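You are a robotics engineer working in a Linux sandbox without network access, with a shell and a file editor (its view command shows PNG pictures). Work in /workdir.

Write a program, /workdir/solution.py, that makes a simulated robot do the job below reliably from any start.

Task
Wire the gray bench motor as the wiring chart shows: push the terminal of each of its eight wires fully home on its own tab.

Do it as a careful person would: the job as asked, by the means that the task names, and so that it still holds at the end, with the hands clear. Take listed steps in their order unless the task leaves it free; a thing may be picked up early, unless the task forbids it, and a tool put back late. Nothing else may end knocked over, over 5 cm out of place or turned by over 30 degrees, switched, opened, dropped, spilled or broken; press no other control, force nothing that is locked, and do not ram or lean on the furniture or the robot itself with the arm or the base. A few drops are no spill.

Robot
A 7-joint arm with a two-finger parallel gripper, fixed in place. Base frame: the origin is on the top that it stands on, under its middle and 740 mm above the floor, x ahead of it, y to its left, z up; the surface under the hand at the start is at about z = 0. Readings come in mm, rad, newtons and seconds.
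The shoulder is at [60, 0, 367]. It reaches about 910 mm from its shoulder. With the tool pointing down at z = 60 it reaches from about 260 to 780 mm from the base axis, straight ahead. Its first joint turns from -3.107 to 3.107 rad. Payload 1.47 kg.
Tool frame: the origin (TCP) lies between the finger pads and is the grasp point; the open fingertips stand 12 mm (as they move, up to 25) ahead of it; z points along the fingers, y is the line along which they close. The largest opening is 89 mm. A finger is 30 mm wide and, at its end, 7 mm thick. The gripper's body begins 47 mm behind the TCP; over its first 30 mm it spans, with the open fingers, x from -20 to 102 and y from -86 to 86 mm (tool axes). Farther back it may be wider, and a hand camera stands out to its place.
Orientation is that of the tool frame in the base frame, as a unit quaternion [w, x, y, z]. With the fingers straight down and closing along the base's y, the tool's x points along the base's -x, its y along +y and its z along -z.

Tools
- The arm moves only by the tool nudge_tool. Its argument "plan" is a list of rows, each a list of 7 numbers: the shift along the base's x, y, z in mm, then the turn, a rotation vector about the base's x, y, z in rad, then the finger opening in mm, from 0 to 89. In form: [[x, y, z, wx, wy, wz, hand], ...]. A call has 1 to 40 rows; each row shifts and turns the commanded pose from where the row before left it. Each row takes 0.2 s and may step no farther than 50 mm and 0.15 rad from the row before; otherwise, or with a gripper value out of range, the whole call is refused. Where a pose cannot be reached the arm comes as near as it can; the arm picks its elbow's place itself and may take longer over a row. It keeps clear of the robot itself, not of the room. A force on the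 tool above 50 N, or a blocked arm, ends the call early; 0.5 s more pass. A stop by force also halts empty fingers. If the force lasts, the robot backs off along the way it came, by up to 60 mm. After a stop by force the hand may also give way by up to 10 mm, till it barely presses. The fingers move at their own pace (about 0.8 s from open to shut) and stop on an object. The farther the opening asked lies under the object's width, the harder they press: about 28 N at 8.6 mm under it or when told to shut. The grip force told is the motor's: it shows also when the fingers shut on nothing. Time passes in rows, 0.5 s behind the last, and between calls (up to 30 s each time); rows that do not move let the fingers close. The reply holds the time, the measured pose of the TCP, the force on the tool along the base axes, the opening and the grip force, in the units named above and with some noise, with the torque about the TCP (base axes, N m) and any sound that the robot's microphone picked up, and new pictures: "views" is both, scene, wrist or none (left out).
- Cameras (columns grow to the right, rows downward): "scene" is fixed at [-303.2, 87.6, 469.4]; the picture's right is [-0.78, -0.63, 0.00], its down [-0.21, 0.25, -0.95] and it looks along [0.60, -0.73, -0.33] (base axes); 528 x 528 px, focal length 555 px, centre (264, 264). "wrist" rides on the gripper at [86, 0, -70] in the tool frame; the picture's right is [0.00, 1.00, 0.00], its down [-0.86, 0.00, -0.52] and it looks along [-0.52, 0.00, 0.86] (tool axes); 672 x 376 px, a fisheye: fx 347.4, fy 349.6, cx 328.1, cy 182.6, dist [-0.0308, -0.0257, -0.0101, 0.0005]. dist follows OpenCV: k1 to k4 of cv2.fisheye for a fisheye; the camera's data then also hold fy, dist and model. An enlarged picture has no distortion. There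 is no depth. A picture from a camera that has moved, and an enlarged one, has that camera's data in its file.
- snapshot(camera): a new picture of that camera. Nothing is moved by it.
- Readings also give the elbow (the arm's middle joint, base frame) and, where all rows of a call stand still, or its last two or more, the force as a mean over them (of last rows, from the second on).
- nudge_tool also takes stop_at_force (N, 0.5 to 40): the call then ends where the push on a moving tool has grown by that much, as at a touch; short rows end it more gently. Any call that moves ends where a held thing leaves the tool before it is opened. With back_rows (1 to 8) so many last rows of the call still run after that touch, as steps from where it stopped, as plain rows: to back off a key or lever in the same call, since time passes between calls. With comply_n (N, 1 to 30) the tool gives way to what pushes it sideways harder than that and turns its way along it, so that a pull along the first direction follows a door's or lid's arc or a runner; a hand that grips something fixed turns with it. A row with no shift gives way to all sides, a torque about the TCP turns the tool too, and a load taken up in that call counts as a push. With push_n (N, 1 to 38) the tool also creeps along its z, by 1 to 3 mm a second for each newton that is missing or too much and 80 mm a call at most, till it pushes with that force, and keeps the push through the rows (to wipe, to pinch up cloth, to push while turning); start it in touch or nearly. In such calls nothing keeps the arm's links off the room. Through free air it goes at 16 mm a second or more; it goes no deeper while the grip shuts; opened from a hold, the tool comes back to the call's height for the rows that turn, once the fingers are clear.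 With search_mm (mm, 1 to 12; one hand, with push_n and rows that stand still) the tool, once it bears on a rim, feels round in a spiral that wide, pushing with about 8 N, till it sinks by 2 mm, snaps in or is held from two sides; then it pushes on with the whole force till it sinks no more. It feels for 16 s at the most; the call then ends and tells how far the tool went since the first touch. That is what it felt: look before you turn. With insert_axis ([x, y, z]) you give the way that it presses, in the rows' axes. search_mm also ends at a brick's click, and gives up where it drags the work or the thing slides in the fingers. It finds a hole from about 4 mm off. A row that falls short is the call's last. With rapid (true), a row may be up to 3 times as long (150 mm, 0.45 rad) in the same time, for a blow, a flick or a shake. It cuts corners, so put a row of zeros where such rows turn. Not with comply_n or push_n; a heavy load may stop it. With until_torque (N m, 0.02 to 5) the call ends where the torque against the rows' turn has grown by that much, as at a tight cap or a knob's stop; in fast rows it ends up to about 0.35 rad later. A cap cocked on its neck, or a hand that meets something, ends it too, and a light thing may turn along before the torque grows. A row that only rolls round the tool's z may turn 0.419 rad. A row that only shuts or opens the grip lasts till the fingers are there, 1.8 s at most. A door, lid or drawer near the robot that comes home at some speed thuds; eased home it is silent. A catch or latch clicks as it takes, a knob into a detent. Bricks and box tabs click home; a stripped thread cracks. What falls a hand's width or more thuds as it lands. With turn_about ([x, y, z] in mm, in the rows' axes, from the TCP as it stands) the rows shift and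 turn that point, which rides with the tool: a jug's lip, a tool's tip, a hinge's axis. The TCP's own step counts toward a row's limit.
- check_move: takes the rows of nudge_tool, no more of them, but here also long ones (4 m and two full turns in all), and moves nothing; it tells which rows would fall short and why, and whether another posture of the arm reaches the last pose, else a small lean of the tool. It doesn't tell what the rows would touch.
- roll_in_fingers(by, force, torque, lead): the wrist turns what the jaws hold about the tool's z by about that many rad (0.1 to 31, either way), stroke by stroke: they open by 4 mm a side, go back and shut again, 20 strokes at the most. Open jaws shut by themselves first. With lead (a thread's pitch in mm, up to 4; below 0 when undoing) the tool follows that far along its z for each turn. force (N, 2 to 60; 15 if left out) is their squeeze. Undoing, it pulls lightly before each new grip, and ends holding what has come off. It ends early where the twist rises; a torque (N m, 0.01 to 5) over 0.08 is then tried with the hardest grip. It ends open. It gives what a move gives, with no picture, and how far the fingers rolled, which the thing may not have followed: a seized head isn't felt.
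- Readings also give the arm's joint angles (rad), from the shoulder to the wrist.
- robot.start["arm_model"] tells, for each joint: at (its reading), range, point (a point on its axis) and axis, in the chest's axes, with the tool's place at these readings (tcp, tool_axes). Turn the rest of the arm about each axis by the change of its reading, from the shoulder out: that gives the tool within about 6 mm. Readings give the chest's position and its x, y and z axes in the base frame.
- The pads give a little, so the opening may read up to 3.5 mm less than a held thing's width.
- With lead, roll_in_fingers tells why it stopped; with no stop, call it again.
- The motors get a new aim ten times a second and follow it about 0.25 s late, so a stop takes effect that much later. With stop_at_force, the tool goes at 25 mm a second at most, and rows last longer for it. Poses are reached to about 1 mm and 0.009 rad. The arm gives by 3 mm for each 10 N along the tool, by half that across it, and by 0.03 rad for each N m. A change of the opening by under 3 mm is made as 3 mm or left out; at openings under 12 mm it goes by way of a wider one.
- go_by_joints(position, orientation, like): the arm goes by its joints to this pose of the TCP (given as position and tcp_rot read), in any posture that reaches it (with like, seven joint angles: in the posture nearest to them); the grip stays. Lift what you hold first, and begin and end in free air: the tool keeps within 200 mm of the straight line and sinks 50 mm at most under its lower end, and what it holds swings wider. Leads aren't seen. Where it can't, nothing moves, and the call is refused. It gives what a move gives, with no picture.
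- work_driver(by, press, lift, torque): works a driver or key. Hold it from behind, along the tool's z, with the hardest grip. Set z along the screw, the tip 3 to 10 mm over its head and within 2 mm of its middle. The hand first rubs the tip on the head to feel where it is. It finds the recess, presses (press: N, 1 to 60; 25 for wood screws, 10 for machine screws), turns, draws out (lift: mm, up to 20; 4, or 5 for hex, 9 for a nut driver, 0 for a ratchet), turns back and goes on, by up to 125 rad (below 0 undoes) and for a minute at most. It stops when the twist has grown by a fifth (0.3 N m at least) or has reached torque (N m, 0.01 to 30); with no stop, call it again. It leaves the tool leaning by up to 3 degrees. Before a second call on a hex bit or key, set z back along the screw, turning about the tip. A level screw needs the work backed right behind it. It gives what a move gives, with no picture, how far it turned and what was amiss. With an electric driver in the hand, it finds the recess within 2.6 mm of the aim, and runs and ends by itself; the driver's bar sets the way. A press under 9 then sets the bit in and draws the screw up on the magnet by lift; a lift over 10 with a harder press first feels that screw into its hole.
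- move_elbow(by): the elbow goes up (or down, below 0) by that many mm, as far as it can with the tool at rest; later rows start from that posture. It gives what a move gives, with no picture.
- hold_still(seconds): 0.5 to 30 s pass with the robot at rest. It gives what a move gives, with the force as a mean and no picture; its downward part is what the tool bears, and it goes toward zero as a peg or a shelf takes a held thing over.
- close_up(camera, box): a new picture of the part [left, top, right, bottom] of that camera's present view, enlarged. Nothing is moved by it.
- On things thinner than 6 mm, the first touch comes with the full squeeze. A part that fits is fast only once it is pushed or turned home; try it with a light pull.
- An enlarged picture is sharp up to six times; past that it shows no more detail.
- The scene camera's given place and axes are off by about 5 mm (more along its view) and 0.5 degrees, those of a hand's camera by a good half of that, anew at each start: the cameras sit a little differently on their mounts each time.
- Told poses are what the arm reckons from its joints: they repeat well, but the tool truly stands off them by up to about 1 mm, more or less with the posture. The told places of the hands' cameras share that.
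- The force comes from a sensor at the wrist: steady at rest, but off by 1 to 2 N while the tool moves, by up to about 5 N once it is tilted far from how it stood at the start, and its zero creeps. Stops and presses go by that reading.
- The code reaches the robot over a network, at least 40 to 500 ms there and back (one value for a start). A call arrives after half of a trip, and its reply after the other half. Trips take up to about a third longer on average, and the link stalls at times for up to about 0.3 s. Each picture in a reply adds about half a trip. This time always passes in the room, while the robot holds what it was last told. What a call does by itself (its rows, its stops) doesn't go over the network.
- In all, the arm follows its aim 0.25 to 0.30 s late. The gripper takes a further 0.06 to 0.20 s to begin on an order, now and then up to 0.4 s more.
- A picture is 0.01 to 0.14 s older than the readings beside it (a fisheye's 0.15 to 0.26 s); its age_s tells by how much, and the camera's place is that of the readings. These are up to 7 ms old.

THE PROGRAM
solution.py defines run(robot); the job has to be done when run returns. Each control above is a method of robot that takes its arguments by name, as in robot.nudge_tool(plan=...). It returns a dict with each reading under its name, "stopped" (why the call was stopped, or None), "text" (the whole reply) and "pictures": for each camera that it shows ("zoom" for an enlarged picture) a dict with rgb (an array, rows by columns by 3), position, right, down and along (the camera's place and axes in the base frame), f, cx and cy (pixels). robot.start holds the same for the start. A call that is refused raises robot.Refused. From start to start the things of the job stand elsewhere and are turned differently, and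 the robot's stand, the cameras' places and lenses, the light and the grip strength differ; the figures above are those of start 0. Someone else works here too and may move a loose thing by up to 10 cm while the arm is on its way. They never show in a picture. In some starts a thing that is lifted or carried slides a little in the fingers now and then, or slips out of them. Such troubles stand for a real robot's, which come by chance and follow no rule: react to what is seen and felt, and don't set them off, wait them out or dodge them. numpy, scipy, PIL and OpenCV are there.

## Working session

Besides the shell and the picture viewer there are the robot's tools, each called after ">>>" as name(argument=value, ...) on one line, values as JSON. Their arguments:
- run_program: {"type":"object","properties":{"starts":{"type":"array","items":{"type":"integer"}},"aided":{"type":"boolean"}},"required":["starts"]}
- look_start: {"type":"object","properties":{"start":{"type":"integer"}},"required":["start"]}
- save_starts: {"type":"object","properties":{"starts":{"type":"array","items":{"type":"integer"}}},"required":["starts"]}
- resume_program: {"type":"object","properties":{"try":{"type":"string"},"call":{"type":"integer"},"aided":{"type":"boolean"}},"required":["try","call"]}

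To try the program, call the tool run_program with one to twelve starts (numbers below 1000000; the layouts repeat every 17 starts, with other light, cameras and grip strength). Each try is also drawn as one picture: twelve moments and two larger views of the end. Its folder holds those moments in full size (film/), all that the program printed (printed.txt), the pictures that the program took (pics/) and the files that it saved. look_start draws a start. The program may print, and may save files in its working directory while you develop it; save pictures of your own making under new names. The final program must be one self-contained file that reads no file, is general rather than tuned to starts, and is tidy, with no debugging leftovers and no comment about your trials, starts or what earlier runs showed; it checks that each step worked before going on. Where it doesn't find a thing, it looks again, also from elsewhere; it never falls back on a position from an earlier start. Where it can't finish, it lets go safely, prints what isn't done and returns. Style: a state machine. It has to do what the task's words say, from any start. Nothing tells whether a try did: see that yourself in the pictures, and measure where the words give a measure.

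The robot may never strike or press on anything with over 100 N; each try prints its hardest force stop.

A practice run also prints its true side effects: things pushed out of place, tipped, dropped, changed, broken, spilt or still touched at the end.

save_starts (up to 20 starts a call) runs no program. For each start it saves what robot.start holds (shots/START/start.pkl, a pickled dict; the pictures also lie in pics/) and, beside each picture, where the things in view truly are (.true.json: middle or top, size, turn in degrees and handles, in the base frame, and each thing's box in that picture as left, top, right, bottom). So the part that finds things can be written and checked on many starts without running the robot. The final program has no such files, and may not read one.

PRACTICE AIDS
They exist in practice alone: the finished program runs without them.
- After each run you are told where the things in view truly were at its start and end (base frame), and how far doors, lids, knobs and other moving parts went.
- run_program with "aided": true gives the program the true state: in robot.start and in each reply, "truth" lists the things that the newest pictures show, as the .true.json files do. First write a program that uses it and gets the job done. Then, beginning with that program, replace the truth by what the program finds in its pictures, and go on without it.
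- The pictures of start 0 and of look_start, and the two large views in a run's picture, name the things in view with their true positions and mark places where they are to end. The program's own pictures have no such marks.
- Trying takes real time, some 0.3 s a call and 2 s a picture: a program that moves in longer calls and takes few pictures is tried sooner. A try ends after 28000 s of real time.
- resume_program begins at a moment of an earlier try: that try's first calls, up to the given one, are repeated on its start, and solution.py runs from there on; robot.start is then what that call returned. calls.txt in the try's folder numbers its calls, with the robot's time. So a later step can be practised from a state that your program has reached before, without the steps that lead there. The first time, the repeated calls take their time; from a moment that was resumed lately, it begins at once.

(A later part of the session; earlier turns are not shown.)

```bash
cd /workdir; cat src/40_terminals.py src/50_plan.py
```

```text
# ---------------------------------------------------------------- finding terminals and wires

class Contours:
    """The edges in one view, whatever their colours."""

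    def __init__(self, view, near):
        self.view, self.scale = view, view.scale(near)
        self.figure = 1.6 * np.log(cv2.GaussianBlur(view.rgb.astype(np.float32), (0, 0), 1.2) + 25)

    def edges(self, pose, reach):
        """The terminal's outline in its own frame, its normals, and where and how sharply the picture has it."""
        points, normals = outline(self.view, [pose(SLEEVE), pose(BARREL)], self.view.hand(), 0.6 * self.scale)
        pixels, slope = falling_edges(self.figure, self.view.project(points), normals, reach * self.scale)
        return pose.inverse()(points), normals / self.scale, pixels, slope > 0.035

    def agreement(self, pose):
        """The share of the terminal's outline that is in the picture."""
        points, _, pixels, sharp = self.edges(pose, 1.0)
        close = np.linalg.norm(self.view.project(pose(points)) - pixels, axis=1) < 1.0 + 0.3 * self.scale
        return (close & sharp).sum() / max(len(close), 40)


class SeatedContours(Contours):
    """The edges of a terminal on its tab, without those of its mouth, which the tab's plate would confuse."""

    def edges(self, pose, reach):
        edges = super().edges(pose, reach)
        return [part[edges[0][:, 0] < HALF_LENGTH - 1] for part in edges]


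class Silhouette(Contours):
    """The pixels of one colour in one view."""

    def __init__(self, view, near, palette, tab):
        super().__init__(view, near)
        own, foreign = palette.masks(view, tab, self.scale)
        self.mask = cv2.GaussianBlur(own.astype(np.float32), (0, 0), 1.0)
        self.foreign = cv2.morphologyEx(foreign, cv2.MORPH_OPEN, disc(0.7 * self.scale))
        # The shaded sides of a dark thing show no colour, so its outline is taken from the brightness.
        self.figure = view.rgb[..., 1].astype(np.float32) / -90 if tab in palette.dark else self.mask

    def edges(self, pose, reach):
        """The outline as far as no other wire hides it."""
        edges = super().edges(pose, reach)
        shown = sample(self.foreign, self.view.project(pose(edges[0]))) < 0.5
        return [part[shown] for part in edges]

    def agreement(self, pose):
        """The share of the terminal's outline that is in the picture, times the share that has its colour."""
        inside = pose([[x, y, 0] for x in (1, 4, 7, 10) for y in (-2, 2)] + [[x, 0, 0] for x in (-8, -5)])
        colour = sample(np.maximum(self.mask, 0.6 * self.foreign), self.view.project(inside))
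        return super().agreement(pose) * colour.mean()


# How far a fit may go from its guess: shifts, then turns (rad), along the terminal's own axes.
ANY_POSE = np.array([20, 20, 20, 1.0, 1.0, 1.0])
LYING_POSE = np.array([20, 20, 0.02, 0.002, 0.002, 1.0])
RAISED_POSE = np.array([20, 20, 0.05, 0.02, 0.05, 1.0])
SEATED_POSE = np.array([3, 1, 1, 0.02, 0.2, 0.2])


def fit_terminal(silhouettes, guess, spread, reaches=(3.0, 2.0, 1.2, 0.8)):
    """The pose near the guess that fits the silhouettes best, and how well it agrees with them (0 to 1)."""
    unknowns, spread = np.zeros(7), np.r_[spread, 0.7]
    for reach in reaches:
        edges = [silhouette.edges(guess.varied(unknowns), reach) for silhouette in silhouettes]

        def residuals(values):
            back = guess.varied(values).inverse()
            misses = [edge_misses(seen.view, back @ seen.view.camera, *edge)[sharp] + values[6] / seen.scale
                      for seen, (*edge, sharp) in zip(silhouettes, edges)]
            return np.r_[softened(np.concatenate(misses), reach / 4), 0.5 * values / spread]
        unknowns = least_squares(residuals, unknowns, x_scale=[1, 1, 1, 0.1, 0.1, 0.1, 1], max_nfev=12).x
    pose = guess.varied(unknowns)
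    return pose, float(np.mean([silhouette.agreement(pose) for silhouette in silhouettes]))


def lying(place, heading):
    """The pose of a terminal flat on the table."""
    return Pose([place[0], place[1], HALF_HEIGHT], turn('z', heading))


def attitude(terminal):
    """A terminal's heading, the rise of its mouth, and its roll; upside down is as good as upright."""
    heading, dip, roll = Rotation.from_matrix(terminal.R).as_euler('ZYX', degrees=True)
    return heading, -dip, wrapped(2 * roll) / 2


def is_flat(terminal):
    """Whether a fitted pose differs from lying flat by no more than the fit's noise."""
    _, rise, roll = attitude(terminal)
    return abs(rise) < 4.5 and abs(roll) < 12 and terminal.p[2] < HALF_HEIGHT + 2.6


class Survey:
    """What lies on a stretch of bench: the places that have one colour in all of several views."""

    STEP = 2.0
    # Points that a terminal with the start of its wire covers, and points beside it that stay free.
    COVERED = [[x, y, 0] for x in (0, 5, 11) for y in (-3.5, 3.5)] + [[x, 0, 0] for x in range(-21, -2, 3)]
    FREE = [[x, y, 0] for x in (-12, -8) for y in (-6.5, 6.5)] + [[x, y, 0] for x in (18, 21) for y in (-3, 0, 3)]

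    def __init__(self, views, palette, region):
        self.views, self.palette = views, palette
        spans = [np.arange(low, high, self.STEP) for low, high in zip(region[0], [*region[-1][:2], 106])]
        self.grid = np.stack(np.meshgrid(*spans, indexing='ij'), -1) + self.STEP / 2
        colours, sightings = np.full(self.grid.shape[:3], 255, np.uint8), 0
        for view in views:
            masks = [palette.masks(view, tab, view.scale(region.mean(0)))[0] for tab in range(len(TABS))]
            bits = sum(cv2.dilate(mask, disc(1)) << tab for tab, mask in enumerate(masks))
            bits[view.covered(view.hand() + [corners(box) for box in MOTOR_BOXES], 6)] = 255
            pixels = np.clip(view.project(self.grid) + 1, 0, [view.width + 1, view.height + 1]).astype(int)
            bits = np.pad(bits, 1, constant_values=255)[pixels[..., 1], pixels[..., 0]]
            colours, sightings = colours & bits, sightings + (bits != 255)
        self.filled = [((colours >> tab) & 1 == 1) & (sightings >= 2) for tab in range(len(TABS))]
        self.points = [self.grid[filled] for filled in self.filled]

    def narrow(self, view):
        """Drops the places that a further view shows to be empty."""
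        shown = (self.palette.labels(view) != Palette.TABLE) | view.covered(view.hand(), 6)
        self.points = [points[sample(shown, view.project(points), 1.0) > 0] for points in self.points]

    def terminal(self, tab):
        """The pose of the loose terminal of this tab's colour, or None, and how well the pictures agree with it."""
        bulk = ndimage.uniform_filter(self.filled[tab].astype(np.float32), (5, 5, 3))
        best, best_agreement = None, 0.0
        for _ in range(4):
            if bulk.max() < 0.5:
                break
            thickest = self.grid[np.unravel_index(bulk.argmax(), bulk.shape)]
            lump = np.linalg.norm(self.grid - thickest, axis=-1) < 12
            sleeve = self.grid[lump & (bulk > 0.85 * bulk.max())].mean(0)
            bulk[lump] = 0
            silhouettes = [Silhouette(view, sleeve, self.palette, tab) for view in self.views]
            for guess, spread, handicap in self._guesses(silhouettes, sleeve):
                pose, agreement = fit_terminal(silhouettes, guess, spread)
                if 0.35 < agreement < 0.6:
                    pose, agreement = max((fit_terminal(silhouettes, pose @ Pose([slide, 0, 0]), spread)
                                           for slide in (-3.5, 0, 3.5)), key=lambda fit: fit[1])
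                handicap += 0.001 * abs(attitude(pose)[2])
                if agreement > max(0.4 + handicap / 3, best_agreement + handicap):
                    best, best_agreement = pose, agreement - handicap
                if best_agreement > 0.72:
                    return best, best_agreement
        return best, best_agreement

    def _guesses(self, silhouettes, sleeve):
        """Rough poses of a terminal whose sleeve is about here, each with the freedom and handicap of its fit."""
        def likeliest(places, pitches):
            turns = [turn('z', heading) @ turn('y', pitch) for heading in range(0, 360, 10) for pitch in pitches]
            poses = [Pose(place, R) @ Pose([-5, 0, 0]) for place in places for R in turns]
            points = np.array([pose(self.COVERED + self.FREE) for pose in poses])
            shown = sum(sample(silhouette.mask, silhouette.view.project(points)) for silhouette in silhouettes)
            return poses[int(np.argmax(shown @ np.r_[np.ones(len(self.COVERED)), -np.ones(len(self.FREE))]))]

        if sleeve[2] < 10:
            yield likeliest(lattice((-6, 6, -6, 6, 0, 0), 3) + [*sleeve[:2], HALF_HEIGHT], [0]), LYING_POSE, 0.0
        raised = likeliest(lattice((-3, 3, -3, 3, 0, 0), 3) + sleeve, [0, -25, 25, 50, 75])
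        for roll in (0, 60, -60):
            yield raised @ Pose(R=turn('x', roll)), ANY_POSE, 0.2

    def refine(self, tab, terminal, view):
        """A terminal's pose from a further, closer view, or None if it is no longer there."""
        silhouettes = [Silhouette(seen, terminal.p, self.palette, tab) for seen in (*self.views, view)]
        free, free_overall = fit_terminal(silhouettes, terminal, ANY_POSE)
        flat, flat_overall = fit_terminal(silhouettes, lying(free.p, attitude(free)[0]), LYING_POSE)
        pose, agreement = fit_terminal(silhouettes[-1:], flat, LYING_POSE)
        raised, raised_agreement = fit_terminal(silhouettes[-1:], free, RAISED_POSE)
        note('close look', pose.p, np.round(attitude(pose)[0], 1), pose.p - terminal.p, np.round([agreement, flat_overall], 2), 'free', raised.p, np.round(attitude(raised)), np.round([raised_agreement, free_overall], 2))  #DEV
        if not is_flat(free) and raised_agreement + free_overall / 2 > agreement + flat_overall / 2 + 0.03:
            pose, agreement = raised, raised_agreement
        return pose if agreement > 0.4 else None


def cross_edges(from_behind):
    """Four points on each of the edges that run across a terminal, as far as they are seen from this end."""
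    def line(x, z, places=(-4, -1.5, 1.5, 4)):
        return [[x, y, z] for y in places]

    def rim(*angles):
        return [turn('x', angle) @ [-HALF_LENGTH, 0, 3.2] for angle in angles]
    edges = [line(HALF_LENGTH, HALF_HEIGHT), line(2.5, HALF_HEIGHT), rim(-45, -30, 30, 45)]
    if from_behind:
        return edges + [line(-2.5, -3.1, (-4.2, -3.7, 3.7, 4.2)), rim(130, 145, 215, 230)]
    return edges + [line(HALF_LENGTH, -HALF_HEIGHT), line(-2.1, HALF_HEIGHT)]


def apparent_size(view, terminal):
    """How many times as wide a terminal's barrel looks as it would at this pose."""
    contours = Contours(view, terminal.p)
    flanks = view.project(terminal([[[x, y, 0] for x in np.linspace(-12.5, -8, 12)] for y in (-3.14, 3.14)]))
    across = flanks[1] - flanks[0]
    right, left = (falling_edges(contours.figure, flank, unit(across), 0.8 * contours.scale)[0] for flank in flanks)
    return np.median(np.linalg.norm(left - right, axis=1) / np.linalg.norm(across, axis=1))


def measure_hold(view, hold):
    """How a terminal that should be at this pose in the tool frame really sits there, or None if it is not seen.

    Between the flat pads it slides, and swivels about the place where they pinch it. A slight roll is left out of
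    the result, since the terminal rights itself when it is pushed.
    """
    guess = view.tool @ hold
    scale = view.scale(guess.p)
    slopes = ndimage.gaussian_filter(np.log(view.rgb + 20.0), (0.15 * scale, 0.15 * scale, 0), order=(1, 0, 0))
    sharpness = np.linalg.norm(slopes, axis=2) * scale
    sharpness = sharpness ** 2 / (sharpness ** 2 + 0.3 ** 2)
    marks = np.reshape(cross_edges(guess.inverse()(view.camera.p)[0] < 0), (-1, 3))
    plain = lattice((4.5, 12, -3, 3, HALF_HEIGHT, HALF_HEIGHT), 1.5)
    slides, fits = lattice((-8, 8, 0, 0, -2, 2), 0.25) * [1, 1, 2], []
    for pitch, roll in itertools.product(range(-40, 41, 2), (0, -5, 5, -10, 10, -20, 20, -32, 32, -45, 45)):
        rolled = Pose([-1, 0, 0], turn('y', pitch) @ turn('x', roll)) @ Pose([1, 0, 0])
        swivel = rolled @ Pose(R=turn('x', -np.clip(roll, -10, 10)))
        shown, stray = (sample(sharpness, view.project(guess(rolled(points) + slides[:, None]))).mean(1)
                        for points in (marks, plain))
        scores = shown - 0.5 * stray - abs(slides) @ [0.01, 0, 0.05] - 0.004 * (abs(pitch) + abs(roll))
        fits.append((scores.max(), shown[scores.argmax()], swivel.shifted(slides[scores.argmax()])))
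    _, agreement, change = max(fits, key=lambda fit: fit[0])
    note('agreement', round(agreement, 2), change.p, np.round(attitude(change)[1:]))  #DEV
    found = hold @ change
    backward, sight = found.p[0] - hold.p[0], found.p - view.tool.inverse()(view.camera.p)
    if backward > 1.2:
        # A slide toward the fingertips looks like one backward, except that it makes the terminal look smaller.
        farther = 1 / apparent_size(view, view.tool @ found) - 1
        found = found.shifted(sight * np.clip(farther, 0, backward / -sight[0]))
    return found if agreement > 0.52 else None


def measure_seat(views, home):
    """The pose of a terminal that should sit at home on its tab, or None if it is not there."""
    contours = [SeatedContours(view, home.p) for view in views]
    mouth, best, best_agreement = Pose([HALF_LENGTH, 0, 0]), None, 0.42
    for yaw, pitch in itertools.product((0, -9, 9), repeat=2):
        for out in (0, 2.5, 5):
            guess = home @ mouth @ Pose([-out, 0, 0], turn('z', yaw) @ turn('y', pitch)) @ mouth.inverse()
            pose, agreement = fit_terminal(contours, guess, SEATED_POSE, (1.5, 1.0, 0.6))
            if agreement > best_agreement + 0.02:
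                best, best_agreement = pose, agreement
        if best_agreement > 0.7:
            break
    note('seat', home.p, best and (best.p - home.p, np.round(attitude(best), 1)), round(best_agreement, 2))  #DEV
    return best


# ---------------------------------------------------------------- planning grasps

HOLD_DEPTH = 22.3       # from the TCP down to the axis of a held terminal
FLOOR_GAP = 0.4         # under the fingertips while they shut
CLEARANCE = 2.0
HANGING = 7.5           # a wire above this height passes over a terminal that lies flat
SHUT = 1.5
APPROACH = 130.0        # the hand comes and goes this far along its fingers
CLEAR_HEIGHT = 185.0    # of the TCP, for moving about over wires and motor

TERMINAL_POINTS = np.vstack([lattice((-2.5, HALF_LENGTH, -HALF_WIDTH, HALF_WIDTH, -HALF_HEIGHT, HALF_HEIGHT), 7),
                             lattice((-HALF_LENGTH, -6, -2.7, 2.7, -2.7, 2.7), 6)])
MOTOR_POINTS = np.vstack([*(TAB_BLADE + foot for foot in TABS),
                          lattice((0, 0, -62, 72, 43, 125), 7), lattice((5, 5, -105, 105, 25, 132), 7),
                          lattice((25, 25, -130, 130, 0, 140), 10), lattice((50, 140, -130, 130, 163, 163), 20)])
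< truncated 16 characters >e bench over which the wires of the lower row hang once they are plugged in.
UNDER_LOOPS = np.array([(0, 45), (-42, 43), (-70, 35), (-95, 19), (-118, -2), (-129, -33), (-129, -65), (-117, -97),
                        (-86, -128), (-45, -135), (0, -90)], np.float32)


@dataclass
class Grasp:
    """Where the hand shuts to take a terminal."""
    kind: str               # 'sides', 'ends', 'sleeve' or 'wire'
    tool: Pose
    opening: float
    hold: Pose              # what is held, in the tool frame, once the fingers are shut
    cost: float

    def fits(self, width):
        """Whether fingers that stop at this width hold what they should."""
        if self.kind == 'wire':
            return 0.6 < width < 12
        return abs(width - np.ptp(self.hold(TERMINAL_POINTS if self.kind == 'ends' else SLEEVE)[:, 1])) < 2.2

    @property
    def squeeze(self):
        """The opening to ask for; holds by the ends have little bite, and squeezed hard they would spring off."""
        return {'ends': 2 * HALF_LENGTH - 5, 'sleeve': SLEEVE_LENGTH - 6}.get(self.kind, 0.0)


def is_upper(tab):
    return bool(TABS[tab, 2] > TABS[0, 2])


def seat(tab):
    """The pose of a terminal that is fully home on this tab."""
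    return Pose(TABS[tab] - [HALF_LENGTH, 0, 0])


def obstacles(terminals):
    return np.vstack([MOTOR_POINTS, *(terminal(TERMINAL_POINTS) for terminal in terminals)])


def clearance(tool, opening, points, approach=APPROACH):
    """The least distance from these points to the hand, which comes in that far along its fingers."""
    boxes = hand_boxes(opening)
    local = tool.inverse()(points)[:, None]
    gaps = np.maximum(boxes[:, 0::2] - [0, 0, approach] - local, local - boxes[:, 1::2])
    return float(np.sqrt((np.maximum(gaps, 0) ** 2).sum(2).min()))


def plugging_tool(tab, hold, points):
    """The tool's pose with a terminal that it holds like this fully home, or None if the hand has no room there.

    To gain room the hand may lean a little, since the terminal then swivels between the pads.
    """
    pivot, options = Pose([HALF_LENGTH - 9, 0, 0]), []
    for pitch in (0, -2, -4, -6, -9, -12, 3, 6, 9, 12):
        tool = seat(tab) @ pivot @ Pose(R=turn('y', pitch)) @ pivot.inverse() @ hold.inverse()
        room = clearance(tool, 14, points, 0)
        if room > 1 and tool.R[2, 2] < -0.75:
            options.append((abs(pitch) + 2.5 * max(3.5 - room, 0), tool))
    return min(options, key=lambda option: option[0])[1] if options else None


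def reseating_tool(tab, points):
    """The tool's pose for taking a terminal that is on its tab, or None if the hand has no room there."""
    tool = Pose(seat(tab).p + [-12, 0, HOLD_DEPTH], facing(0))
    return tool if clearance(tool, 19, points) > 0.5 else None


def way_out(tool):
    """The two poses by which the hand leaves from among the wires, and in reverse comes there."""
    above = tool @ Pose([0, 0, -APPROACH])
    return tool @ Pose([0, 0, -62]), Pose(above.p, facing(bearing(-tool.R[:, 0]))).at_height(CLEAR_HEIGHT)


def raised_to(tool, height):
    """The pose after backing off along the fingers, and then going straight up to at least this height."""
    clear = tool @ Pose([0, 0, -np.clip(height - tool.p[2], 12, 40)])
    return clear.at_height(max(height, clear.p[2]))


def finger_height(tool, opening):
    """The height of the fingers' lowest corner."""
    return min(tool(corners(box))[:, 2].min() for box in hand_boxes(opening)[:4])


def upright(terminal):
    """The same terminal with the upper one of its two flat sides as its top."""
    return terminal if terminal.R[2, 2] >= 0 else terminal @ Pose(R=turn('x', 180))


def side_tool(terminal, pitch, lean, reverse, stick_out, opening=17.0, aside=0.0):
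    """The tool's pose for holding a terminal by its sides, with the camera behind it or, reversed, ahead of it."""
    heading, rise, _ = attitude(terminal)
    R = turn('z', heading) @ turn('y', -rise) @ turn('x', lean) @ turn('y', rise - pitch) @ facing(180 * reverse)
    slant = np.clip(abs(rise - pitch) / 30, 0, 1)
    pinch = HALF_LENGTH - stick_out + slant * (stick_out - HALF_LENGTH + 1)
    along = (HALF_LENGTH - stick_out - pinch) * (0.75 if reverse else -0.75)
    tool = Pose(terminal([pinch, 0, 0]), R) @ Pose([along, aside, -HOLD_DEPTH + 3 * slant])
    return tool @ Pose([0, 0, max(FLOOR_GAP - finger_height(tool, opening), 0) / R[2, 2]])


def side_grasps(terminal, stick_outs, pitches=()):
    """Holds by the sides in which the mouth is that far ahead of the TCP; leaning, they reach closer to the motor."""
    _, rise, roll = attitude(terminal)
    pitches = {*pitches, *(round(float(np.clip(rise * share, -30, 30))) for share in (0, 0.5, 1))}
    leans = {0, -4, 4, -7, 7} | {round(float(np.clip(roll, -limit, limit))) for limit in (15, 25, 90)}
    for pitch, lean, reverse, stick_out in itertools.product(pitches, leans, (False, True), stick_outs):
        # The pads turn the terminal onto its nearest pair of faces.
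        faces = 90 * round((roll - lean) / 110)
        skew, held = abs(roll - lean - faces), facing(180 * reverse).T @ turn('y', pitch - rise) @ turn('x', faces)
        for opening, aside in ((17, 0), (14, 0), (19, 2), (19, -2)):
            opening += 2 * (skew > 15)
            tool = side_tool(terminal, pitch, lean, reverse, stick_out, opening, aside)
            seen = (tool.inverse() @ terminal).shifted([0, aside, 0])
            pinched = seen([[1, y, z] for y in (-HALF_WIDTH, HALF_WIDTH) for z in (-HALF_HEIGHT, HALF_HEIGHT)])
            bite = fingertip(2 * HALF_WIDTH) - np.sort(pinched[:, 2])[1]
            if bite > 2.6 and tool.R[2, 2] < -0.8:
                cost = (8 * max(6 - bite, 0) + max(skew, 3 * skew - 16) + abs(faces) + abs(rise - pitch)
                        + 3 * abs(opening - 17) + 8 * stick_outs.index(stick_out))
                yield Grasp('sides', tool, opening, Pose(seen.p, held), cost)


def end_grasps(terminal):
    """Holds from mouth to barrel, just above the wire; tilted back, they reach close to the motor."""
    heading, rise, _ = attitude(terminal)
    pinch = terminal.p - [0, 0, 1.1 + HALF_LENGTH * abs(terminal.R[2, 0])]
    for yaw in (heading + 90, heading - 90) if abs(rise) < 20 else ():
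        for tilt, along in ((3, 0), (-4, -7), (12, 10), (18, 10.5), (24, 11), (30, 11), (-12, -10)):
            R = facing(yaw, tilt)
            tool = Pose(pinch - R @ [along, 0, fingertip(2 * HALF_LENGTH)], R)
            tool = tool.shifted([0, 0, max(0.2 - finger_height(tool, 2 * HALF_LENGTH), 0)])
            cost = 50 + 0.6 * abs(tilt) + 7 * max(tilt - 18, 0) + 8 * max(rise, 0)
            yield Grasp('ends', tool, 35.0, tool.inverse() @ upright(terminal), cost)


def sleeve_grasps(terminal):
    """Holds by the two ends of the sleeve, which reach right up to the motor.

    The hand is tilted far back, so that one finger passes over the barrel with its corner hanging down beside it.
    """
    heading, rise, _ = attitude(terminal)
    pinch = terminal(SLEEVE.mean(axis=0))
    for side, tilt, share in itertools.product((90, -90), (18, 24, 30, 36, -24, -30), (1, 0.5)):
        R = turn('z', heading) @ turn('y', -rise * share) @ facing(side, tilt)
        for along in (7, 10):
            tool = Pose(pinch - R @ [along * np.sign(tilt), 0, fingertip(SLEEVE_LENGTH) + BARREL_RADIUS], R)
            hold = tool.inverse() @ upright(terminal)
            bite = fingertip(SLEEVE_LENGTH) - np.sort(hold(SLEEVE)[:, 2])[1]
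            if bite > 1.4 and R[2, 2] < -0.75:
                cost = 45 + 40 * max(2.5 - bite, 0) + along + 0.5 * abs(tilt) + abs(rise) * (1 - share)
                yield Grasp('sleeve', tool, SLEEVE_LENGTH + 7, hold, cost)


def root_of(wire):
    """The index of the point at which a wire comes out of the motor."""
    return int(np.argmax(wire[:, 0] - abs(wire[:, 2] - 40)))


def middle_line(wire):
    """Points along the middle of a wire, about 6 mm apart, from its end as far as it is seen back to its root."""
    tree = cKDTree(wire)
    links = tree.sparse_distance_matrix(tree, 14)
    parts = connected_components(links)[1]
    gaps = np.linalg.norm(wire - wire[root_of(wire)], axis=1)
    start = np.argmin(np.where(parts == np.bincount(parts).argmax(), gaps, np.inf))
    steps = np.floor(dijkstra(links, indices=start) / 6)
    return np.array([np.median(wire[steps == step], axis=0) for step in np.unique(steps[np.isfinite(steps)])[::-1]])


def wire_grasps(wire):
    """Holds on the outer half of a wire, by which its terminal can be drawn out from where the hand has no room."""
    line = middle_line(wire) if len(wire) else []
    for step in range(6, min(len(line) // 2 + 2, 17)):
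        along = unit(line[step - 2] - line[step + 2])
        for reverse, tilt in itertools.product((0, 180), (0, 12, -12, 24, -24)) if abs(along[2]) < 0.75 else ():
            tool = Pose(line[step], facing(bearing(along) + reverse, tilt)) @ Pose([0, 0, 7 - fingertip(17)])
            tool = tool.shifted([0, 0, max(FLOOR_GAP - finger_height(tool, 17), 0)])
            cost = 4 * step + 0.6 * abs(tilt) + 30 * abs(along[2])
            yield Grasp('wire', tool, 17.0, tool.inverse() @ Pose(line[step]), cost)


def covered_area(local, x_range, y_range):
    """How many square mm of a strip on both sides of the x axis have a point above or below them."""
    x, y = local[:, 0], abs(local[:, 1])
    cells = local[(x > x_range[0]) & (x < x_range[1]) & (y >= y_range[0]) & (y < y_range[1]), :2] // 2
    return 4.0 * len(np.unique(cells @ [1, 1000]))


def crowding(grasp, own, foreign):
    """The cost of the wire that would get under the fingers or between them, or has to be swept aside."""
    half, back = grasp.opening / 2, grasp.tool.inverse()
    hanging, low = back(foreign[foreign[:, 2] > HANGING]), back(foreign[foreign[:, 2] <= HANGING])
    cost = 0.1 * covered_area(hanging, (-15, 15), (0, 16))
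    if grasp.kind == 'wire':
        local = back(foreign)
        cost += 0.5 * covered_area(local[local[:, 2] < fingertip(grasp.opening) + 2], (-16, 16), (0, half + 8))
    if grasp.kind == 'sides':
        cost += 0.4 * covered_area(np.vstack([back(own), low]), (-15, 15), (half, half + 7))
        cost += 1.5 * covered_area(low, (-15, 15), (0, half - 1))
    return cost


def sidestep(tool, loops, points, length, width):
    """The pose near this one, on its level and no closer to the motor, that has the least wire hanging round it."""
    hanging, points, options = tool.inverse()(loops), points[points[:, 2] > 2 * HALF_HEIGHT + 1], [(np.inf, tool)]
    for shift in lattice((-42, 0, -36, 36, 0, 0), 6):
        if min(clearance(tool.shifted(share * shift), 11, points) for share in (0.5, 1)) > CLEARANCE or not shift.any():
            under = covered_area(hanging - shift @ tool.R, (-length / 2, length / 2), (0, width / 2))
            options.append((under + np.hypot(0.5 * shift[0], shift[1]), tool.shifted(shift)))
    return min(options, key=lambda option: option[0])[1]


def sweep(grasp, terminal, loops, points):
    """Where the shut fingers start and end to push hanging wires off a terminal, or None if none hang over it.

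    They only ever push toward the motor, which puts no pull on the terminals that are plugged in.
    """
    if covered_area(grasp.tool.inverse()(loops), (-17, 17), (0, grasp.opening / 2 + 8)) < 20:
        return None
    rise = terminal(SLEEVE)[:, 2].max() + 1.2 - finger_height(grasp.tool, 2 * HALF_WIDTH)
    end = grasp.tool @ Pose([0, 0, rise / grasp.tool.R[2, 2]])
    return sidestep(end, loops, points, 36, 22), end


def near(points, place, radius):
    return points[np.linalg.norm(points[:, :2] - place[:2], axis=1) < radius]


def under_loops(terminal):
    """How deep a terminal and the room to take it reach in under the wires of the lower row."""
    spots = terminal([[HALF_LENGTH, 0, 0], [3, 13, 0], [3, -13, 0], [-22, 13, 0], [-22, -13, 0]])
    return max(cv2.pointPolygonTest(UNDER_LOOPS, (x, y), True) for x, y, _ in spots.tolist())


def lies_free(terminal, tab, points, leans=(0,)):
    """Whether the hand has room to take a terminal for plugging it in."""
    ways = [(True, 21.0), (False, 21.0)] if is_upper(tab) else [(False, 25.5)]
    return any(clearance(side_tool(terminal, 0, lean, *way), 17, points) > CLEARANCE for lean in leans for way in ways)


def laying_tool(terminal, hold, opening):
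    """The tool's pose for laying a held terminal down like this, as nearly as the hand can lean."""
    tool = terminal @ hold.inverse()
    excess = max(np.arccos(np.clip(-tool.R[2, 2], -1, 1)) - np.radians(40), 0)
    R = Rotation.from_rotvec(unit(np.cross(tool.R[:, 2], [0, 0, -1])) * excess).as_matrix() @ tool.R
    tool = Pose(terminal.p - R @ hold.p, R)
    lowest = min(finger_height(tool, opening) - FLOOR_GAP, (tool @ hold)(TERMINAL_POINTS)[:, 2].min())
    return tool.shifted([0, 0, -lowest])


def sprung(pose, root, share):
    """Where a terminal that is let go comes to lie, as its wire draws it back a little and turns it outward."""
    heading, outward = attitude(pose)[0], pose.p - root
    return lying(pose.p - 7 * share * unit(outward), heading + 0.25 * share * wrapped(bearing(outward) - heading))


def clutter(terminal, wires, terminals):
    """The cost of the wires that lie under or beside a terminal, and of the other terminals under its wire."""
    beside, behind = terminal.inverse()(wires), terminal.inverse()(terminals)
    return (covered_area(beside, (-28, 16), (0, 9)) + 0.3 * covered_area(beside, (-30, 20), (9, 19))
            + covered_area(behind, (-60, -14), (0, 8)))


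def resting_places(terminal, own, foreign, others, extra_cost):
    """Poses at which to let a terminal go, the best first, each followed by those into which it may spring."""
    own = np.vstack([own, terminal.p])
    root = own[root_of(own)]
    detours = np.linalg.norm(own - root, axis=1) + np.linalg.norm(own - terminal.p, axis=1)
    span = np.linalg.norm(terminal.p - root)
    reach = max(np.clip(0.85 * np.percentile(detours, 95), span, span + 25), 112)
    heading, spots = attitude(terminal)[0], []
    for place in lattice((-220, -40, -150, 150, 0, 0), 6):
        way = np.linalg.norm(place[:2] - terminal.p[:2])
        if np.linalg.norm(place - root) < reach and (way < 100 or np.linalg.norm(place - root) < 130):
            # A wire swings about its root and takes the terminal part of the way round with it.
            natural = heading + 0.55 * wrapped(bearing(place - root) - bearing(terminal.p - root))
            wires, terminals = near(foreign, place, 45), near(others, place, 68)
            for swing in (0, 25, -25):
                poses = [sprung(lying(place, natural + swing), root, share) for share in (0, 0.6, 1.2)]
                cost = np.mean([clutter(pose, wires, terminals) for pose in poses])
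                spots.append((cost + way + 0.8 * abs(swing) + extra_cost(poses[0]), poses))
    return [poses for _, poses in sorted(spots, key=lambda spot: spot[0])]
```

```bash
cd /workdir; cat src/60_arm.py; sed -n 1,250p src/70_job.py
```

```text
# ---------------------------------------------------------------- the arm

SHOULDER = np.array([60.0, 0.0, 367.0])


class Blocked(Exception):
    """A move through free air did not arrive."""


class Arm:
    """The robot's controls and readings in a frame of choice."""

    def __init__(self, robot):
        self.robot, self.reading = robot, robot.start
        self.frame, self.mount = Pose(), np.zeros(6)
        self.opening = 89.0
        self.lens = robot.snapshot(camera='wrist')['pictures']['wrist']
        self.eye = self.pose.inverse() @ self.told_camera(self.lens)
        self.eye_readings = [self.eye.p]

    # -- readings

    @staticmethod
    def told_camera(picture):
        return Pose(picture['position'], Rotation.from_matrix(
            np.stack([picture['right'], picture['down'], picture['along']], 1)).as_matrix())

    @property
    def pose(self):
        told = Pose(self.reading['position'], Rotation.from_quat(np.roll(self.reading['tcp_rot'], -1)).as_matrix())
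        return self.frame.inverse() @ told

    @property
    def force(self):
        return np.asarray(self.reading.get('mean force', self.reading['ft_force'])) @ self.frame.R

    @property
    def width(self):
        return self.reading['width']

    @property
    def squeezing(self):
        return self.width > self.opening + 1 or self.reading['grip_force'] > 3

    def is_at(self, target):
        return (np.linalg.norm(self.pose.p - target.p) < 4
                and np.linalg.norm(turn_between(self.pose.R, target.R)) < 0.06)

    def twist(self, pose):
        """About the angle that the last joint has with the tool at this pose."""
        placed = self.frame @ pose
        return wrapped(180 + bearing(placed.p - SHOULDER) - bearing(-placed.R[:, 0]))

    # -- moves

    def path(self, targets, pace, turn_pace=0.13):
        """Poses from the present one along straight lines through the targets, at most these paces (mm, rad) apart."""
        poses, twist = [self.pose], np.degrees(self.reading['joint angles'][-1])
        for target in targets:
            start = poses[-1]
            swing = wrapped(bearing(target.R[:, 0]) - bearing(start.R[:, 0]), twist - self.twist(target))
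            twist = self.twist(target)
            lean = turn_between(start.R, turn('z', -swing) @ target.R)
            angle = abs(np.radians(swing)) + np.linalg.norm(lean)
            count = int(max(np.linalg.norm(target.p - start.p) / pace, angle / turn_pace)) + 1
            poses += [Pose(start.p + (target.p - start.p) * share,
                           turn('z', swing * share) @ Rotation.from_rotvec(lean * share).as_matrix() @ start.R)
                      for share in np.arange(1, count + 1) / count]
        return poses

    def rows(self, poses):
        return [np.r_[self.frame.R @ (b.p - a.p), self.frame.R @ turn_between(a.R, b.R), self.opening].tolist()
                for a, b in zip(poses, poses[1:])]

    def reaches(self, *targets):
        """Whether the joints would let the tool go through these poses."""
        reply = self.robot.check_move(plan=self.rows(self.path(targets, 150, 0.6)))
        if 'would fall short' in reply: note('unreachable', targets[-1].p, reply['text'][:170])  #DEV
        return 'would fall short' not in reply

    def within_reach(self, pose):
        """This pose or, where it is out of reach, one nearer to the shoulder."""
        inward = self.frame.inverse()(SHOULDER) - pose.p
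        poses = (pose.shifted(share * inward) for share in (0, 0.05, 0.1, 0.2, 0.3))
        return next((pose for pose in poses if self.reaches(pose)), self.pose)

    def first_in_reach(self, tools):
        """The first of these poses to which the hand can come down and from which it can leave, or None."""
        barred = []
        for tool in tools:
            if all(np.linalg.norm(tool.p - other.p) + 300 * np.linalg.norm(turn_between(tool.R, other.R)) > 20
                   for other in barred):
                low, high = way_out(tool)
                if self.reaches(high, low, tool, low, high):
                    return tool
                barred.append(tool)
            if len(barred) > 12:
                break
        return None

    def follow(self, poses, **options):
        """Steps the commanded pose as from the first pose through the others; returns why it stopped."""
        rows = self.rows(poses)
        for first in range(0, len(rows), 40):
            self.reading = self.robot.nudge_tool(plan=rows[first:first + 40], **options)
            if self.reading['stopped'] or 'out of reach' in self.reading['text']:
                break
        return self.reading['stopped']

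    def move(self, *targets, opening=None, careful=False):
        """Goes through free air; a careful move is slow, and ends where the hand meets something or is held back."""
        self.opening = self.opening if opening is None else float(opening)
        pace, options = (5.0, {'stop_at_force': 6}) if careful else (30.0, {})
        for _ in range(3):
            stopped = self.follow(self.path(targets, pace), **options)
            if stopped:
                raise Blocked(stopped)
            if self.is_at(targets[-1]):
                return
            self.rest()
            note('short', self.pose.p, targets[-1].p)  #DEV
            nearest = int(np.argmin([np.linalg.norm(target.p - self.pose.p) for target in targets]))
            targets = targets[nearest:]
        raise Blocked('the arm fell short of its aim')

    def feel(self, target, force, pace=4.0):
        """Goes slowly toward the target; returns whether it met something on the way."""
        return bool(self.follow(self.path([target], pace), stop_at_force=force))

    def nudge(self, shift, pace=2.0, rotation=(0, 0, 0)):
        """Shifts and turns (rad) the commanded pose, also while the tool bears on something."""
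        count = int(max(np.linalg.norm(shift) / pace, np.linalg.norm(rotation) / 0.1)) + 1
        return self.follow([Pose().varied(np.r_[shift, rotation] * k / count) for k in range(count + 1)])

    def grip(self, opening):
        self.opening = min(opening, 89.0)
        self.nudge((0, 0, 0))

    def rest(self):
        self.reading = self.robot.hold_still(seconds=0.5)

    def raise_elbow(self):
        """Undoes the sideways drift of the elbow, which uses up the range of the joints. Needs free air."""
        joints = self.reading['joint angles']
        if abs(joints[2]) > 0.45:
            placed = self.frame @ self.pose
            like = [np.radians(bearing(placed.p - SHOULDER)), joints[1], 0, joints[3], 0, joints[5],
                    np.radians(self.twist(self.pose))]
            with contextlib.suppress(self.robot.Refused):
                self.reading = self.robot.go_by_joints(position=placed.p.tolist(), like=np.array(like).tolist(),
                                                       orientation=list(self.reading['tcp_rot']))
            note('elbow', joints, self.reading['joint angles'], self.pose.p)  #DEV

    # -- pictures

    def view(self, picture):
        camera = self.frame.inverse() @ self.told_camera(picture).varied(self.mount)
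        return View(picture, camera, self.pose, self.width)

    def as_told(self, view):
        """The view in the base frame, without the correction of the camera's mount."""
        camera = self.frame @ view.camera @ Pose().varied(self.mount).inverse()
        return View(view.picture, camera, self.frame @ view.tool, view.opening)

    def look(self, points):
        """An enlarged wrist picture that holds these points, taken with the arm at rest."""
        self.rest()
        return self.zoom(self.pose.inverse()(points))

    def zoom(self, points):
        """An enlarged wrist picture that holds these points of the tool frame."""
        whole = View(self.lens, self.eye.varied(self.mount))
        pixels, size = whole.project(points), np.array([whole.width, whole.height])
        half = np.clip(np.ptp(pixels, axis=0).max() / 2, 45, 200)
        middle = np.clip((pixels.min(0) + pixels.max(0)) / 2, [half, 30], size - [half, 30])
        reach = np.minimum(half, np.minimum(middle, size - middle))
        box = [int(value) for value in (*(middle - reach), *(middle + reach))]
        picture = self.robot.close_up(camera='wrist', box=box)['pictures']['zoom']
        # The places of camera and tool are each told with noise of their own, though the two are one body.
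        camera, tool = self.frame.inverse() @ self.told_camera(picture), self.pose
        self.eye_readings.append(tool.inverse()(camera.p))
        gap = camera.p - tool(np.mean(self.eye_readings, axis=0))
        return View(picture, camera.shifted(-gap / 2).varied(self.mount), tool.shifted(gap / 2), self.width)

    def look_from(self, pose, points):
        self.move(self.within_reach(pose), opening=89.0)
        return self.look(points)


# ---------------------------------------------------------------- the job

TRAVEL_HEIGHT = 450.0
PARKING_HEIGHT = 320.0
BOARD = corners((-10, 0, -62, 72, 45, 108))
WIRED_BOARD = corners((-35, 0, -62, 72, 45, 108))
BENCH = corners((-236, 0, -150, 150, 0, 20))
CHART = corners((215, 290, -190, 200, 150, 345))
FINGERS = corners((-15, 15, -20, 20, -10, 25))
BOARD_POSES = [Pose([-110, 0, 200], facing(0)), Pose([-75, -45, 120], facing(35)), Pose([-75, 55, 120], facing(-35)),
               Pose([-50, 5, 100], facing(0)), Pose([-55, 5, 90], facing(0, 25))]
FINGER_POSES = [Pose([x, y, 200], facing(0, -20)) for x, y in ((-150, 0), (-162, 23), (-139, -17))]
CHART_POSES = [Pose([-170, 0, 300], facing(0, 45)), Pose([-210, 0, 360], facing(0, 40)),
               Pose([-130, 30, 260], facing(-4, 55))]
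SURVEY_POSES = [Pose([-52, -85, 220], facing(0, -25)), Pose([-52, 85, 220], facing(0, -25)),
                Pose([-195, 0, 195], facing(0, 7))]
SURVEY_SHIFTS = [(0, 0, 0), (-20, -160, 0), (-20, 160, 0), (-130, -70, 0), (-130, 90, 0), (-10, 0, 40)]
INSPECTION_POSES = [Pose([-60, -50, 150], facing(35)), Pose([-60, 60, 150], facing(-35)),
                    Pose([-20, 0, 190], facing(0, -15))]
WIRING_ORDER = [2, 3, 1, 0, 5, 4, 6, 7]       # the lower row first, and in each row the inner wires first
PLUG, MOVE, FETCH = 'plug in', 'lay elsewhere', 'draw out by its wire'      # what a terminal is taken for
TERMINAL_GRASPS = 'sides', 'ends', 'sleeve'
TRIES_PER_WIRE = 16
RESEATS_PER_WIRE = 2
HITCHES = 16
DEAD_ENDS = 3
PUSH_LIMIT = 30.0
PUSH_HEIGHTS = (0.4, 1.5, 0.4, -1.0)
PUSH_STEP = np.array([3.5, 0, 0.7])           # it rises, since the arm sags as it pushes


class GiveUp(Exception):
    """The job cannot be finished."""


class Job:
    """The state machine: each state is a method that returns the next one."""

    def __init__(self, robot):
        self.robot, self.arm = robot, Arm(robot)
        self.palette = self.table = self.bench = None
        self.searches = self.dead_ends = 0
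        self.seated = set()         # the tabs onto which a terminal was pushed
        self.inspected = set()      # those that were looked at afterward
        self.confirmed = set()      # those that were then seen to be fully home
        self.carried = set()        # the tabs whose wire was taken over the others and not laid back
        self.loose = {}             # tab: pose of its terminal, as last seen
        self.tries = Counter()      # tab: times that the hand went for its terminal
        self.moves = Counter()      # tab: times that its terminal was laid down elsewhere
        self.jams = Counter()       # tab: times that its terminal did not go on
        self.reseats = Counter()    # tab: times that its terminal was pushed once more
        self.failures = Counter()   # (tab, kind of grasp): failures since the terminal was last moved
        self.grasps = {}            # tab: the grasp by which its terminal was last taken off the table
        self.tab = self.purpose = self.grasp = self.hold = self.home = self.skew = None

    def run(self):
        state, hitches = self.find_motor, 0
        while state:
            note('==', state.__name__, self.tab)  #DEV
            try:
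                state = state()
            except Exception as trouble:        # whatever it is, the hand must not stay shut on a wire
                note('BLOCKED', trouble if isinstance(trouble, (Blocked, GiveUp)) else _tb.format_exc())  #DEV
                print(f'The step {state.__name__} did not work: {trouble}')
                hitches += 1
                if isinstance(trouble, GiveUp) or hitches > HITCHES or self.palette is None:
                    state = self.give_up
                elif not self.holding or state == self.put_back:
                    state = self.let_go
                else:
                    state = self.put_back if state == self.set_down else self.set_down

    @property
    def holding(self):
        return self.hold is not None and self.arm.width > self.arm.opening + 2.5

    def give_up(self):
        for step in [self.set_down] * self.holding + [self.let_go, self.withdraw]:
                step()
        return self.stand_clear

    def stand_clear(self):
        arm = self.arm
        with contextlib.suppress(Blocked, self.robot.Refused):
            arm.move(arm.within_reach(arm.pose.at_height(max(arm.pose.p[2], PARKING_HEIGHT))), careful=True)
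        return self.report

    def report(self):
        for tab, name in enumerate(TAB_NAMES):
            if tab not in self.seated:
                print(f'Not done: the {name} tab has no wire.')
            elif tab not in self.confirmed:
                print(f'Not sure: the terminal on the {name} tab was not seen to be fully home.')
        if len(self.confirmed) == len(TABS):
            print('All eight terminals are home.')

    # -- getting to know the bench

    def travel(self, place, yaw, tilt):
        """Goes high over everything on the bench, round the base, to a place in the base frame."""
        arm = self.arm
        first, last = bearing(arm.pose.p), bearing(place)
        radius = np.clip(min(np.linalg.norm(arm.pose.p[:2]), np.linalg.norm(place[:2])), 330, 480)
        arc = [Pose(turn('z', angle) @ [radius, 0, TRAVEL_HEIGHT], facing(yaw + angle - last))
               for angle in np.linspace(first, last, int(abs(last - first) / 20) + 2)]
        with contextlib.suppress(Blocked):
            arm.move(arc[0], opening=89.0)
        arm.raise_elbow()
        with contextlib.suppress(Blocked):
            arm.move(*arc, Pose([*place[:2], TRAVEL_HEIGHT], facing(yaw, tilt)))

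    def board_near(self, place):
        """Looks at a place from several sides for the terminal board."""
        for side in np.roll((55, -55, 0), self.searches):
            eye = np.r_[place, 0] - turn('z', bearing(place) + side) @ [190, 0, 0]
            yaw = bearing(place) + (65 if side >= 0 else -65)
            self.travel(eye - facing(yaw, -20) @ self.arm.eye.p, yaw, -20)
            frame = find_board(self.arm.look(np.r_[place, 0] + corners((-170, 170, -170, 170, 50, 50))))
            if frame:
                return frame
        return None

    def find_motor(self):
        arm, views, tried = self.arm, [], []
        arm.frame = Pose()
        ahead = bearing(arm.pose.p)
        for angle in (None, 0, -55, 55, -110, 110):
            if angle is not None:
                angle = float(np.clip(ahead + angle, -150, 150))
                self.travel(turn('z', angle) @ [400, 0, 0], angle + 75, -20)
                arm.rest()
            for camera in ('scene', 'wrist'):
                views.append(arm.view(self.robot.snapshot(camera=camera)['pictures'][camera]))
            for place in wire_fans(views):
                if all(np.linalg.norm(place - earlier) > 60 for earlier in tried):
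                    tried.append(place)
                    frame = self.board_near(place)
                    if frame:
                        arm.frame = frame
                        return self.calibrate
        raise GiveUp('the motor was not found')

    def calibrate(self):
        """Measures the place of the tabs and, with it, how the wrist camera sits."""
        arm, calibration, sightings, fingers = self.arm, Calibration(self.arm.frame), 0, []
        arm.move(BOARD_POSES[0].at_height(380))
        arm.raise_elbow()
        for pose in BOARD_POSES:
            sightings += calibration.add_board(arm.as_told(arm.look_from(pose, BOARD)))
            arm.frame, arm.mount = calibration.frame, calibration.mount
            if not sightings:
                break
        for pose in FINGER_POSES:
            arm.move(arm.within_reach(pose), opening=17.0)
            arm.rest()
            fingers.append(arm.as_told(arm.zoom(FINGERS)))
        if sightings >= 3 and calibration.add_fingers(fingers):
            arm.frame, arm.mount = calibration.frame, calibration.mount
            self.table = np.median(arm.look(BENCH).rgb.reshape(-1, 3), axis=0)
            return self.read_chart
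        self.searches += 1
        if self.searches == 3:
            raise GiveUp('the tabs could not be measured')
        arm.move(BOARD_POSES[0].at_height(TRAVEL_HEIGHT), opening=89.0)
        arm.rest()
        return self.find_motor

    def read_chart(self):
        for pose in CHART_POSES:
            chart = read_swatches(self.arm.look_from(pose, CHART))
            if chart:
                self.palette = Palette(*chart, self.table)
                return self.survey
        raise GiveUp('the chart could not be read')

    # -- choosing a terminal

    @property
    def due(self):
        """The tabs that may be wired next."""
        waiting = [tab for tab in WIRING_ORDER if tab not in self.seated]
        return [tab for tab in waiting if is_upper(tab) == is_upper(waiting[0])]

    def survey(self):
        """Finds the loose terminals, also any that has come off its tab again."""
        aside = np.array([-6, 10 * (-1) ** self.dead_ends, 0]) * self.dead_ends
        for shift in SURVEY_SHIFTS:
            region = BENCH + [*shift[:2], 0]
            views = [self.arm.look_from(pose.shifted(shift + aside), region) for pose in SURVEY_POSES]
            self.arm.raise_elbow()
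            self.bench = Survey(views, self.palette, region)
            found = {tab: self.bench.terminal(tab) for tab in WIRING_ORDER}
            self.seated -= {tab for tab, (pose, agreement) in found.items()
                            if agreement > 0.55 and np.linalg.norm(pose.p - seat(tab).p) > 15}
            self.loose = {tab: pose for tab, (pose, _) in found.items() if pose and tab not in self.seated}
            note('loose', {tab: (*pose.p.round().astype(int).tolist(), *np.round(attitude(pose)).astype(int).tolist()) for tab, pose in self.loose.items()})  #DEV
            if any(tab in self.loose or tab in self.carried for tab in self.due):
                return self.choose
        raise GiveUp('a terminal was not found')

    def neighbours(self, tab):
        """The poses of all the other terminals."""
        poses = {**self.loose, **{other: seat(other) for other in self.seated}}
        return [pose for other, pose in poses.items() if other != tab]

    def wired_before(self, tab):
        """The poses that the terminals of the row below will have."""
        return [seat(other) for other in WIRING_ORDER if is_upper(other) < is_upper(tab)]

    def wires(self, tab):
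        """Points of the terminal's own wire, and of all the others."""
        own = self.bench.points[tab]
        if tab in self.loose:
            own = own[np.linalg.norm(own[:, :2] - self.loose[tab].p[:2], axis=1) > 17]
        return own, np.vstack([wire for other, wire in enumerate(self.bench.points) if other != tab])

    @property
    def loops(self):
        """Points of the wires that hang from the tabs, unless the chosen wire runs over them."""
        on_top = self.tab in self.carried or self.loose[self.tab].p[2] > HANGING + 2
        points = np.vstack([np.empty((0, 3)), *(self.bench.points[tab] for tab in self.seated if not on_top)])
        return points[points[:, 2] > HANGING]

    def possible_grasps(self, tab, purpose):
        terminal = self.loose.get(tab)
        if purpose == FETCH:
            return wire_grasps(self.bench.points[tab])
        if terminal is None:
            return []
        if purpose == PLUG:
            return side_grasps(terminal, (21.0, 25.5) if is_upper(tab) else (25.5,))
        return [*side_grasps(terminal, (18.0, 25.5, -4.0), (-32, -22, -12, 12, 22, 32)),
                *end_grasps(terminal), *sleeve_grasps(terminal)]

    def best_grasp(self, tab, purpose):
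        """The best grasp for this purpose, or None if there is no room for any."""
        grasps = [grasp for grasp in self.possible_grasps(tab, purpose) if abs(self.arm.twist(grasp.tool)) < 155]
        if not grasps:
            return None
        points, middle = obstacles(self.neighbours(tab)), np.mean([grasp.tool.p for grasp in grasps], axis=0)
        own, foreign = (near(wire, middle, 70) for wire in self.wires(tab))
        for grasp in grasps:
            grasp.cost += crowding(grasp, own, foreign) + 90 * self.failures[tab, grasp.kind]
            grasp.cost += 0.05 * abs(self.arm.twist(grasp.tool))

        def with_room():
            for grasp in sorted(grasps, key=lambda grasp: grasp.cost):
                room = clearance(grasp.tool, grasp.opening, points)
                if room >= CLEARANCE and (purpose != PLUG or plugging_tool(tab, grasp.hold, points)):
```

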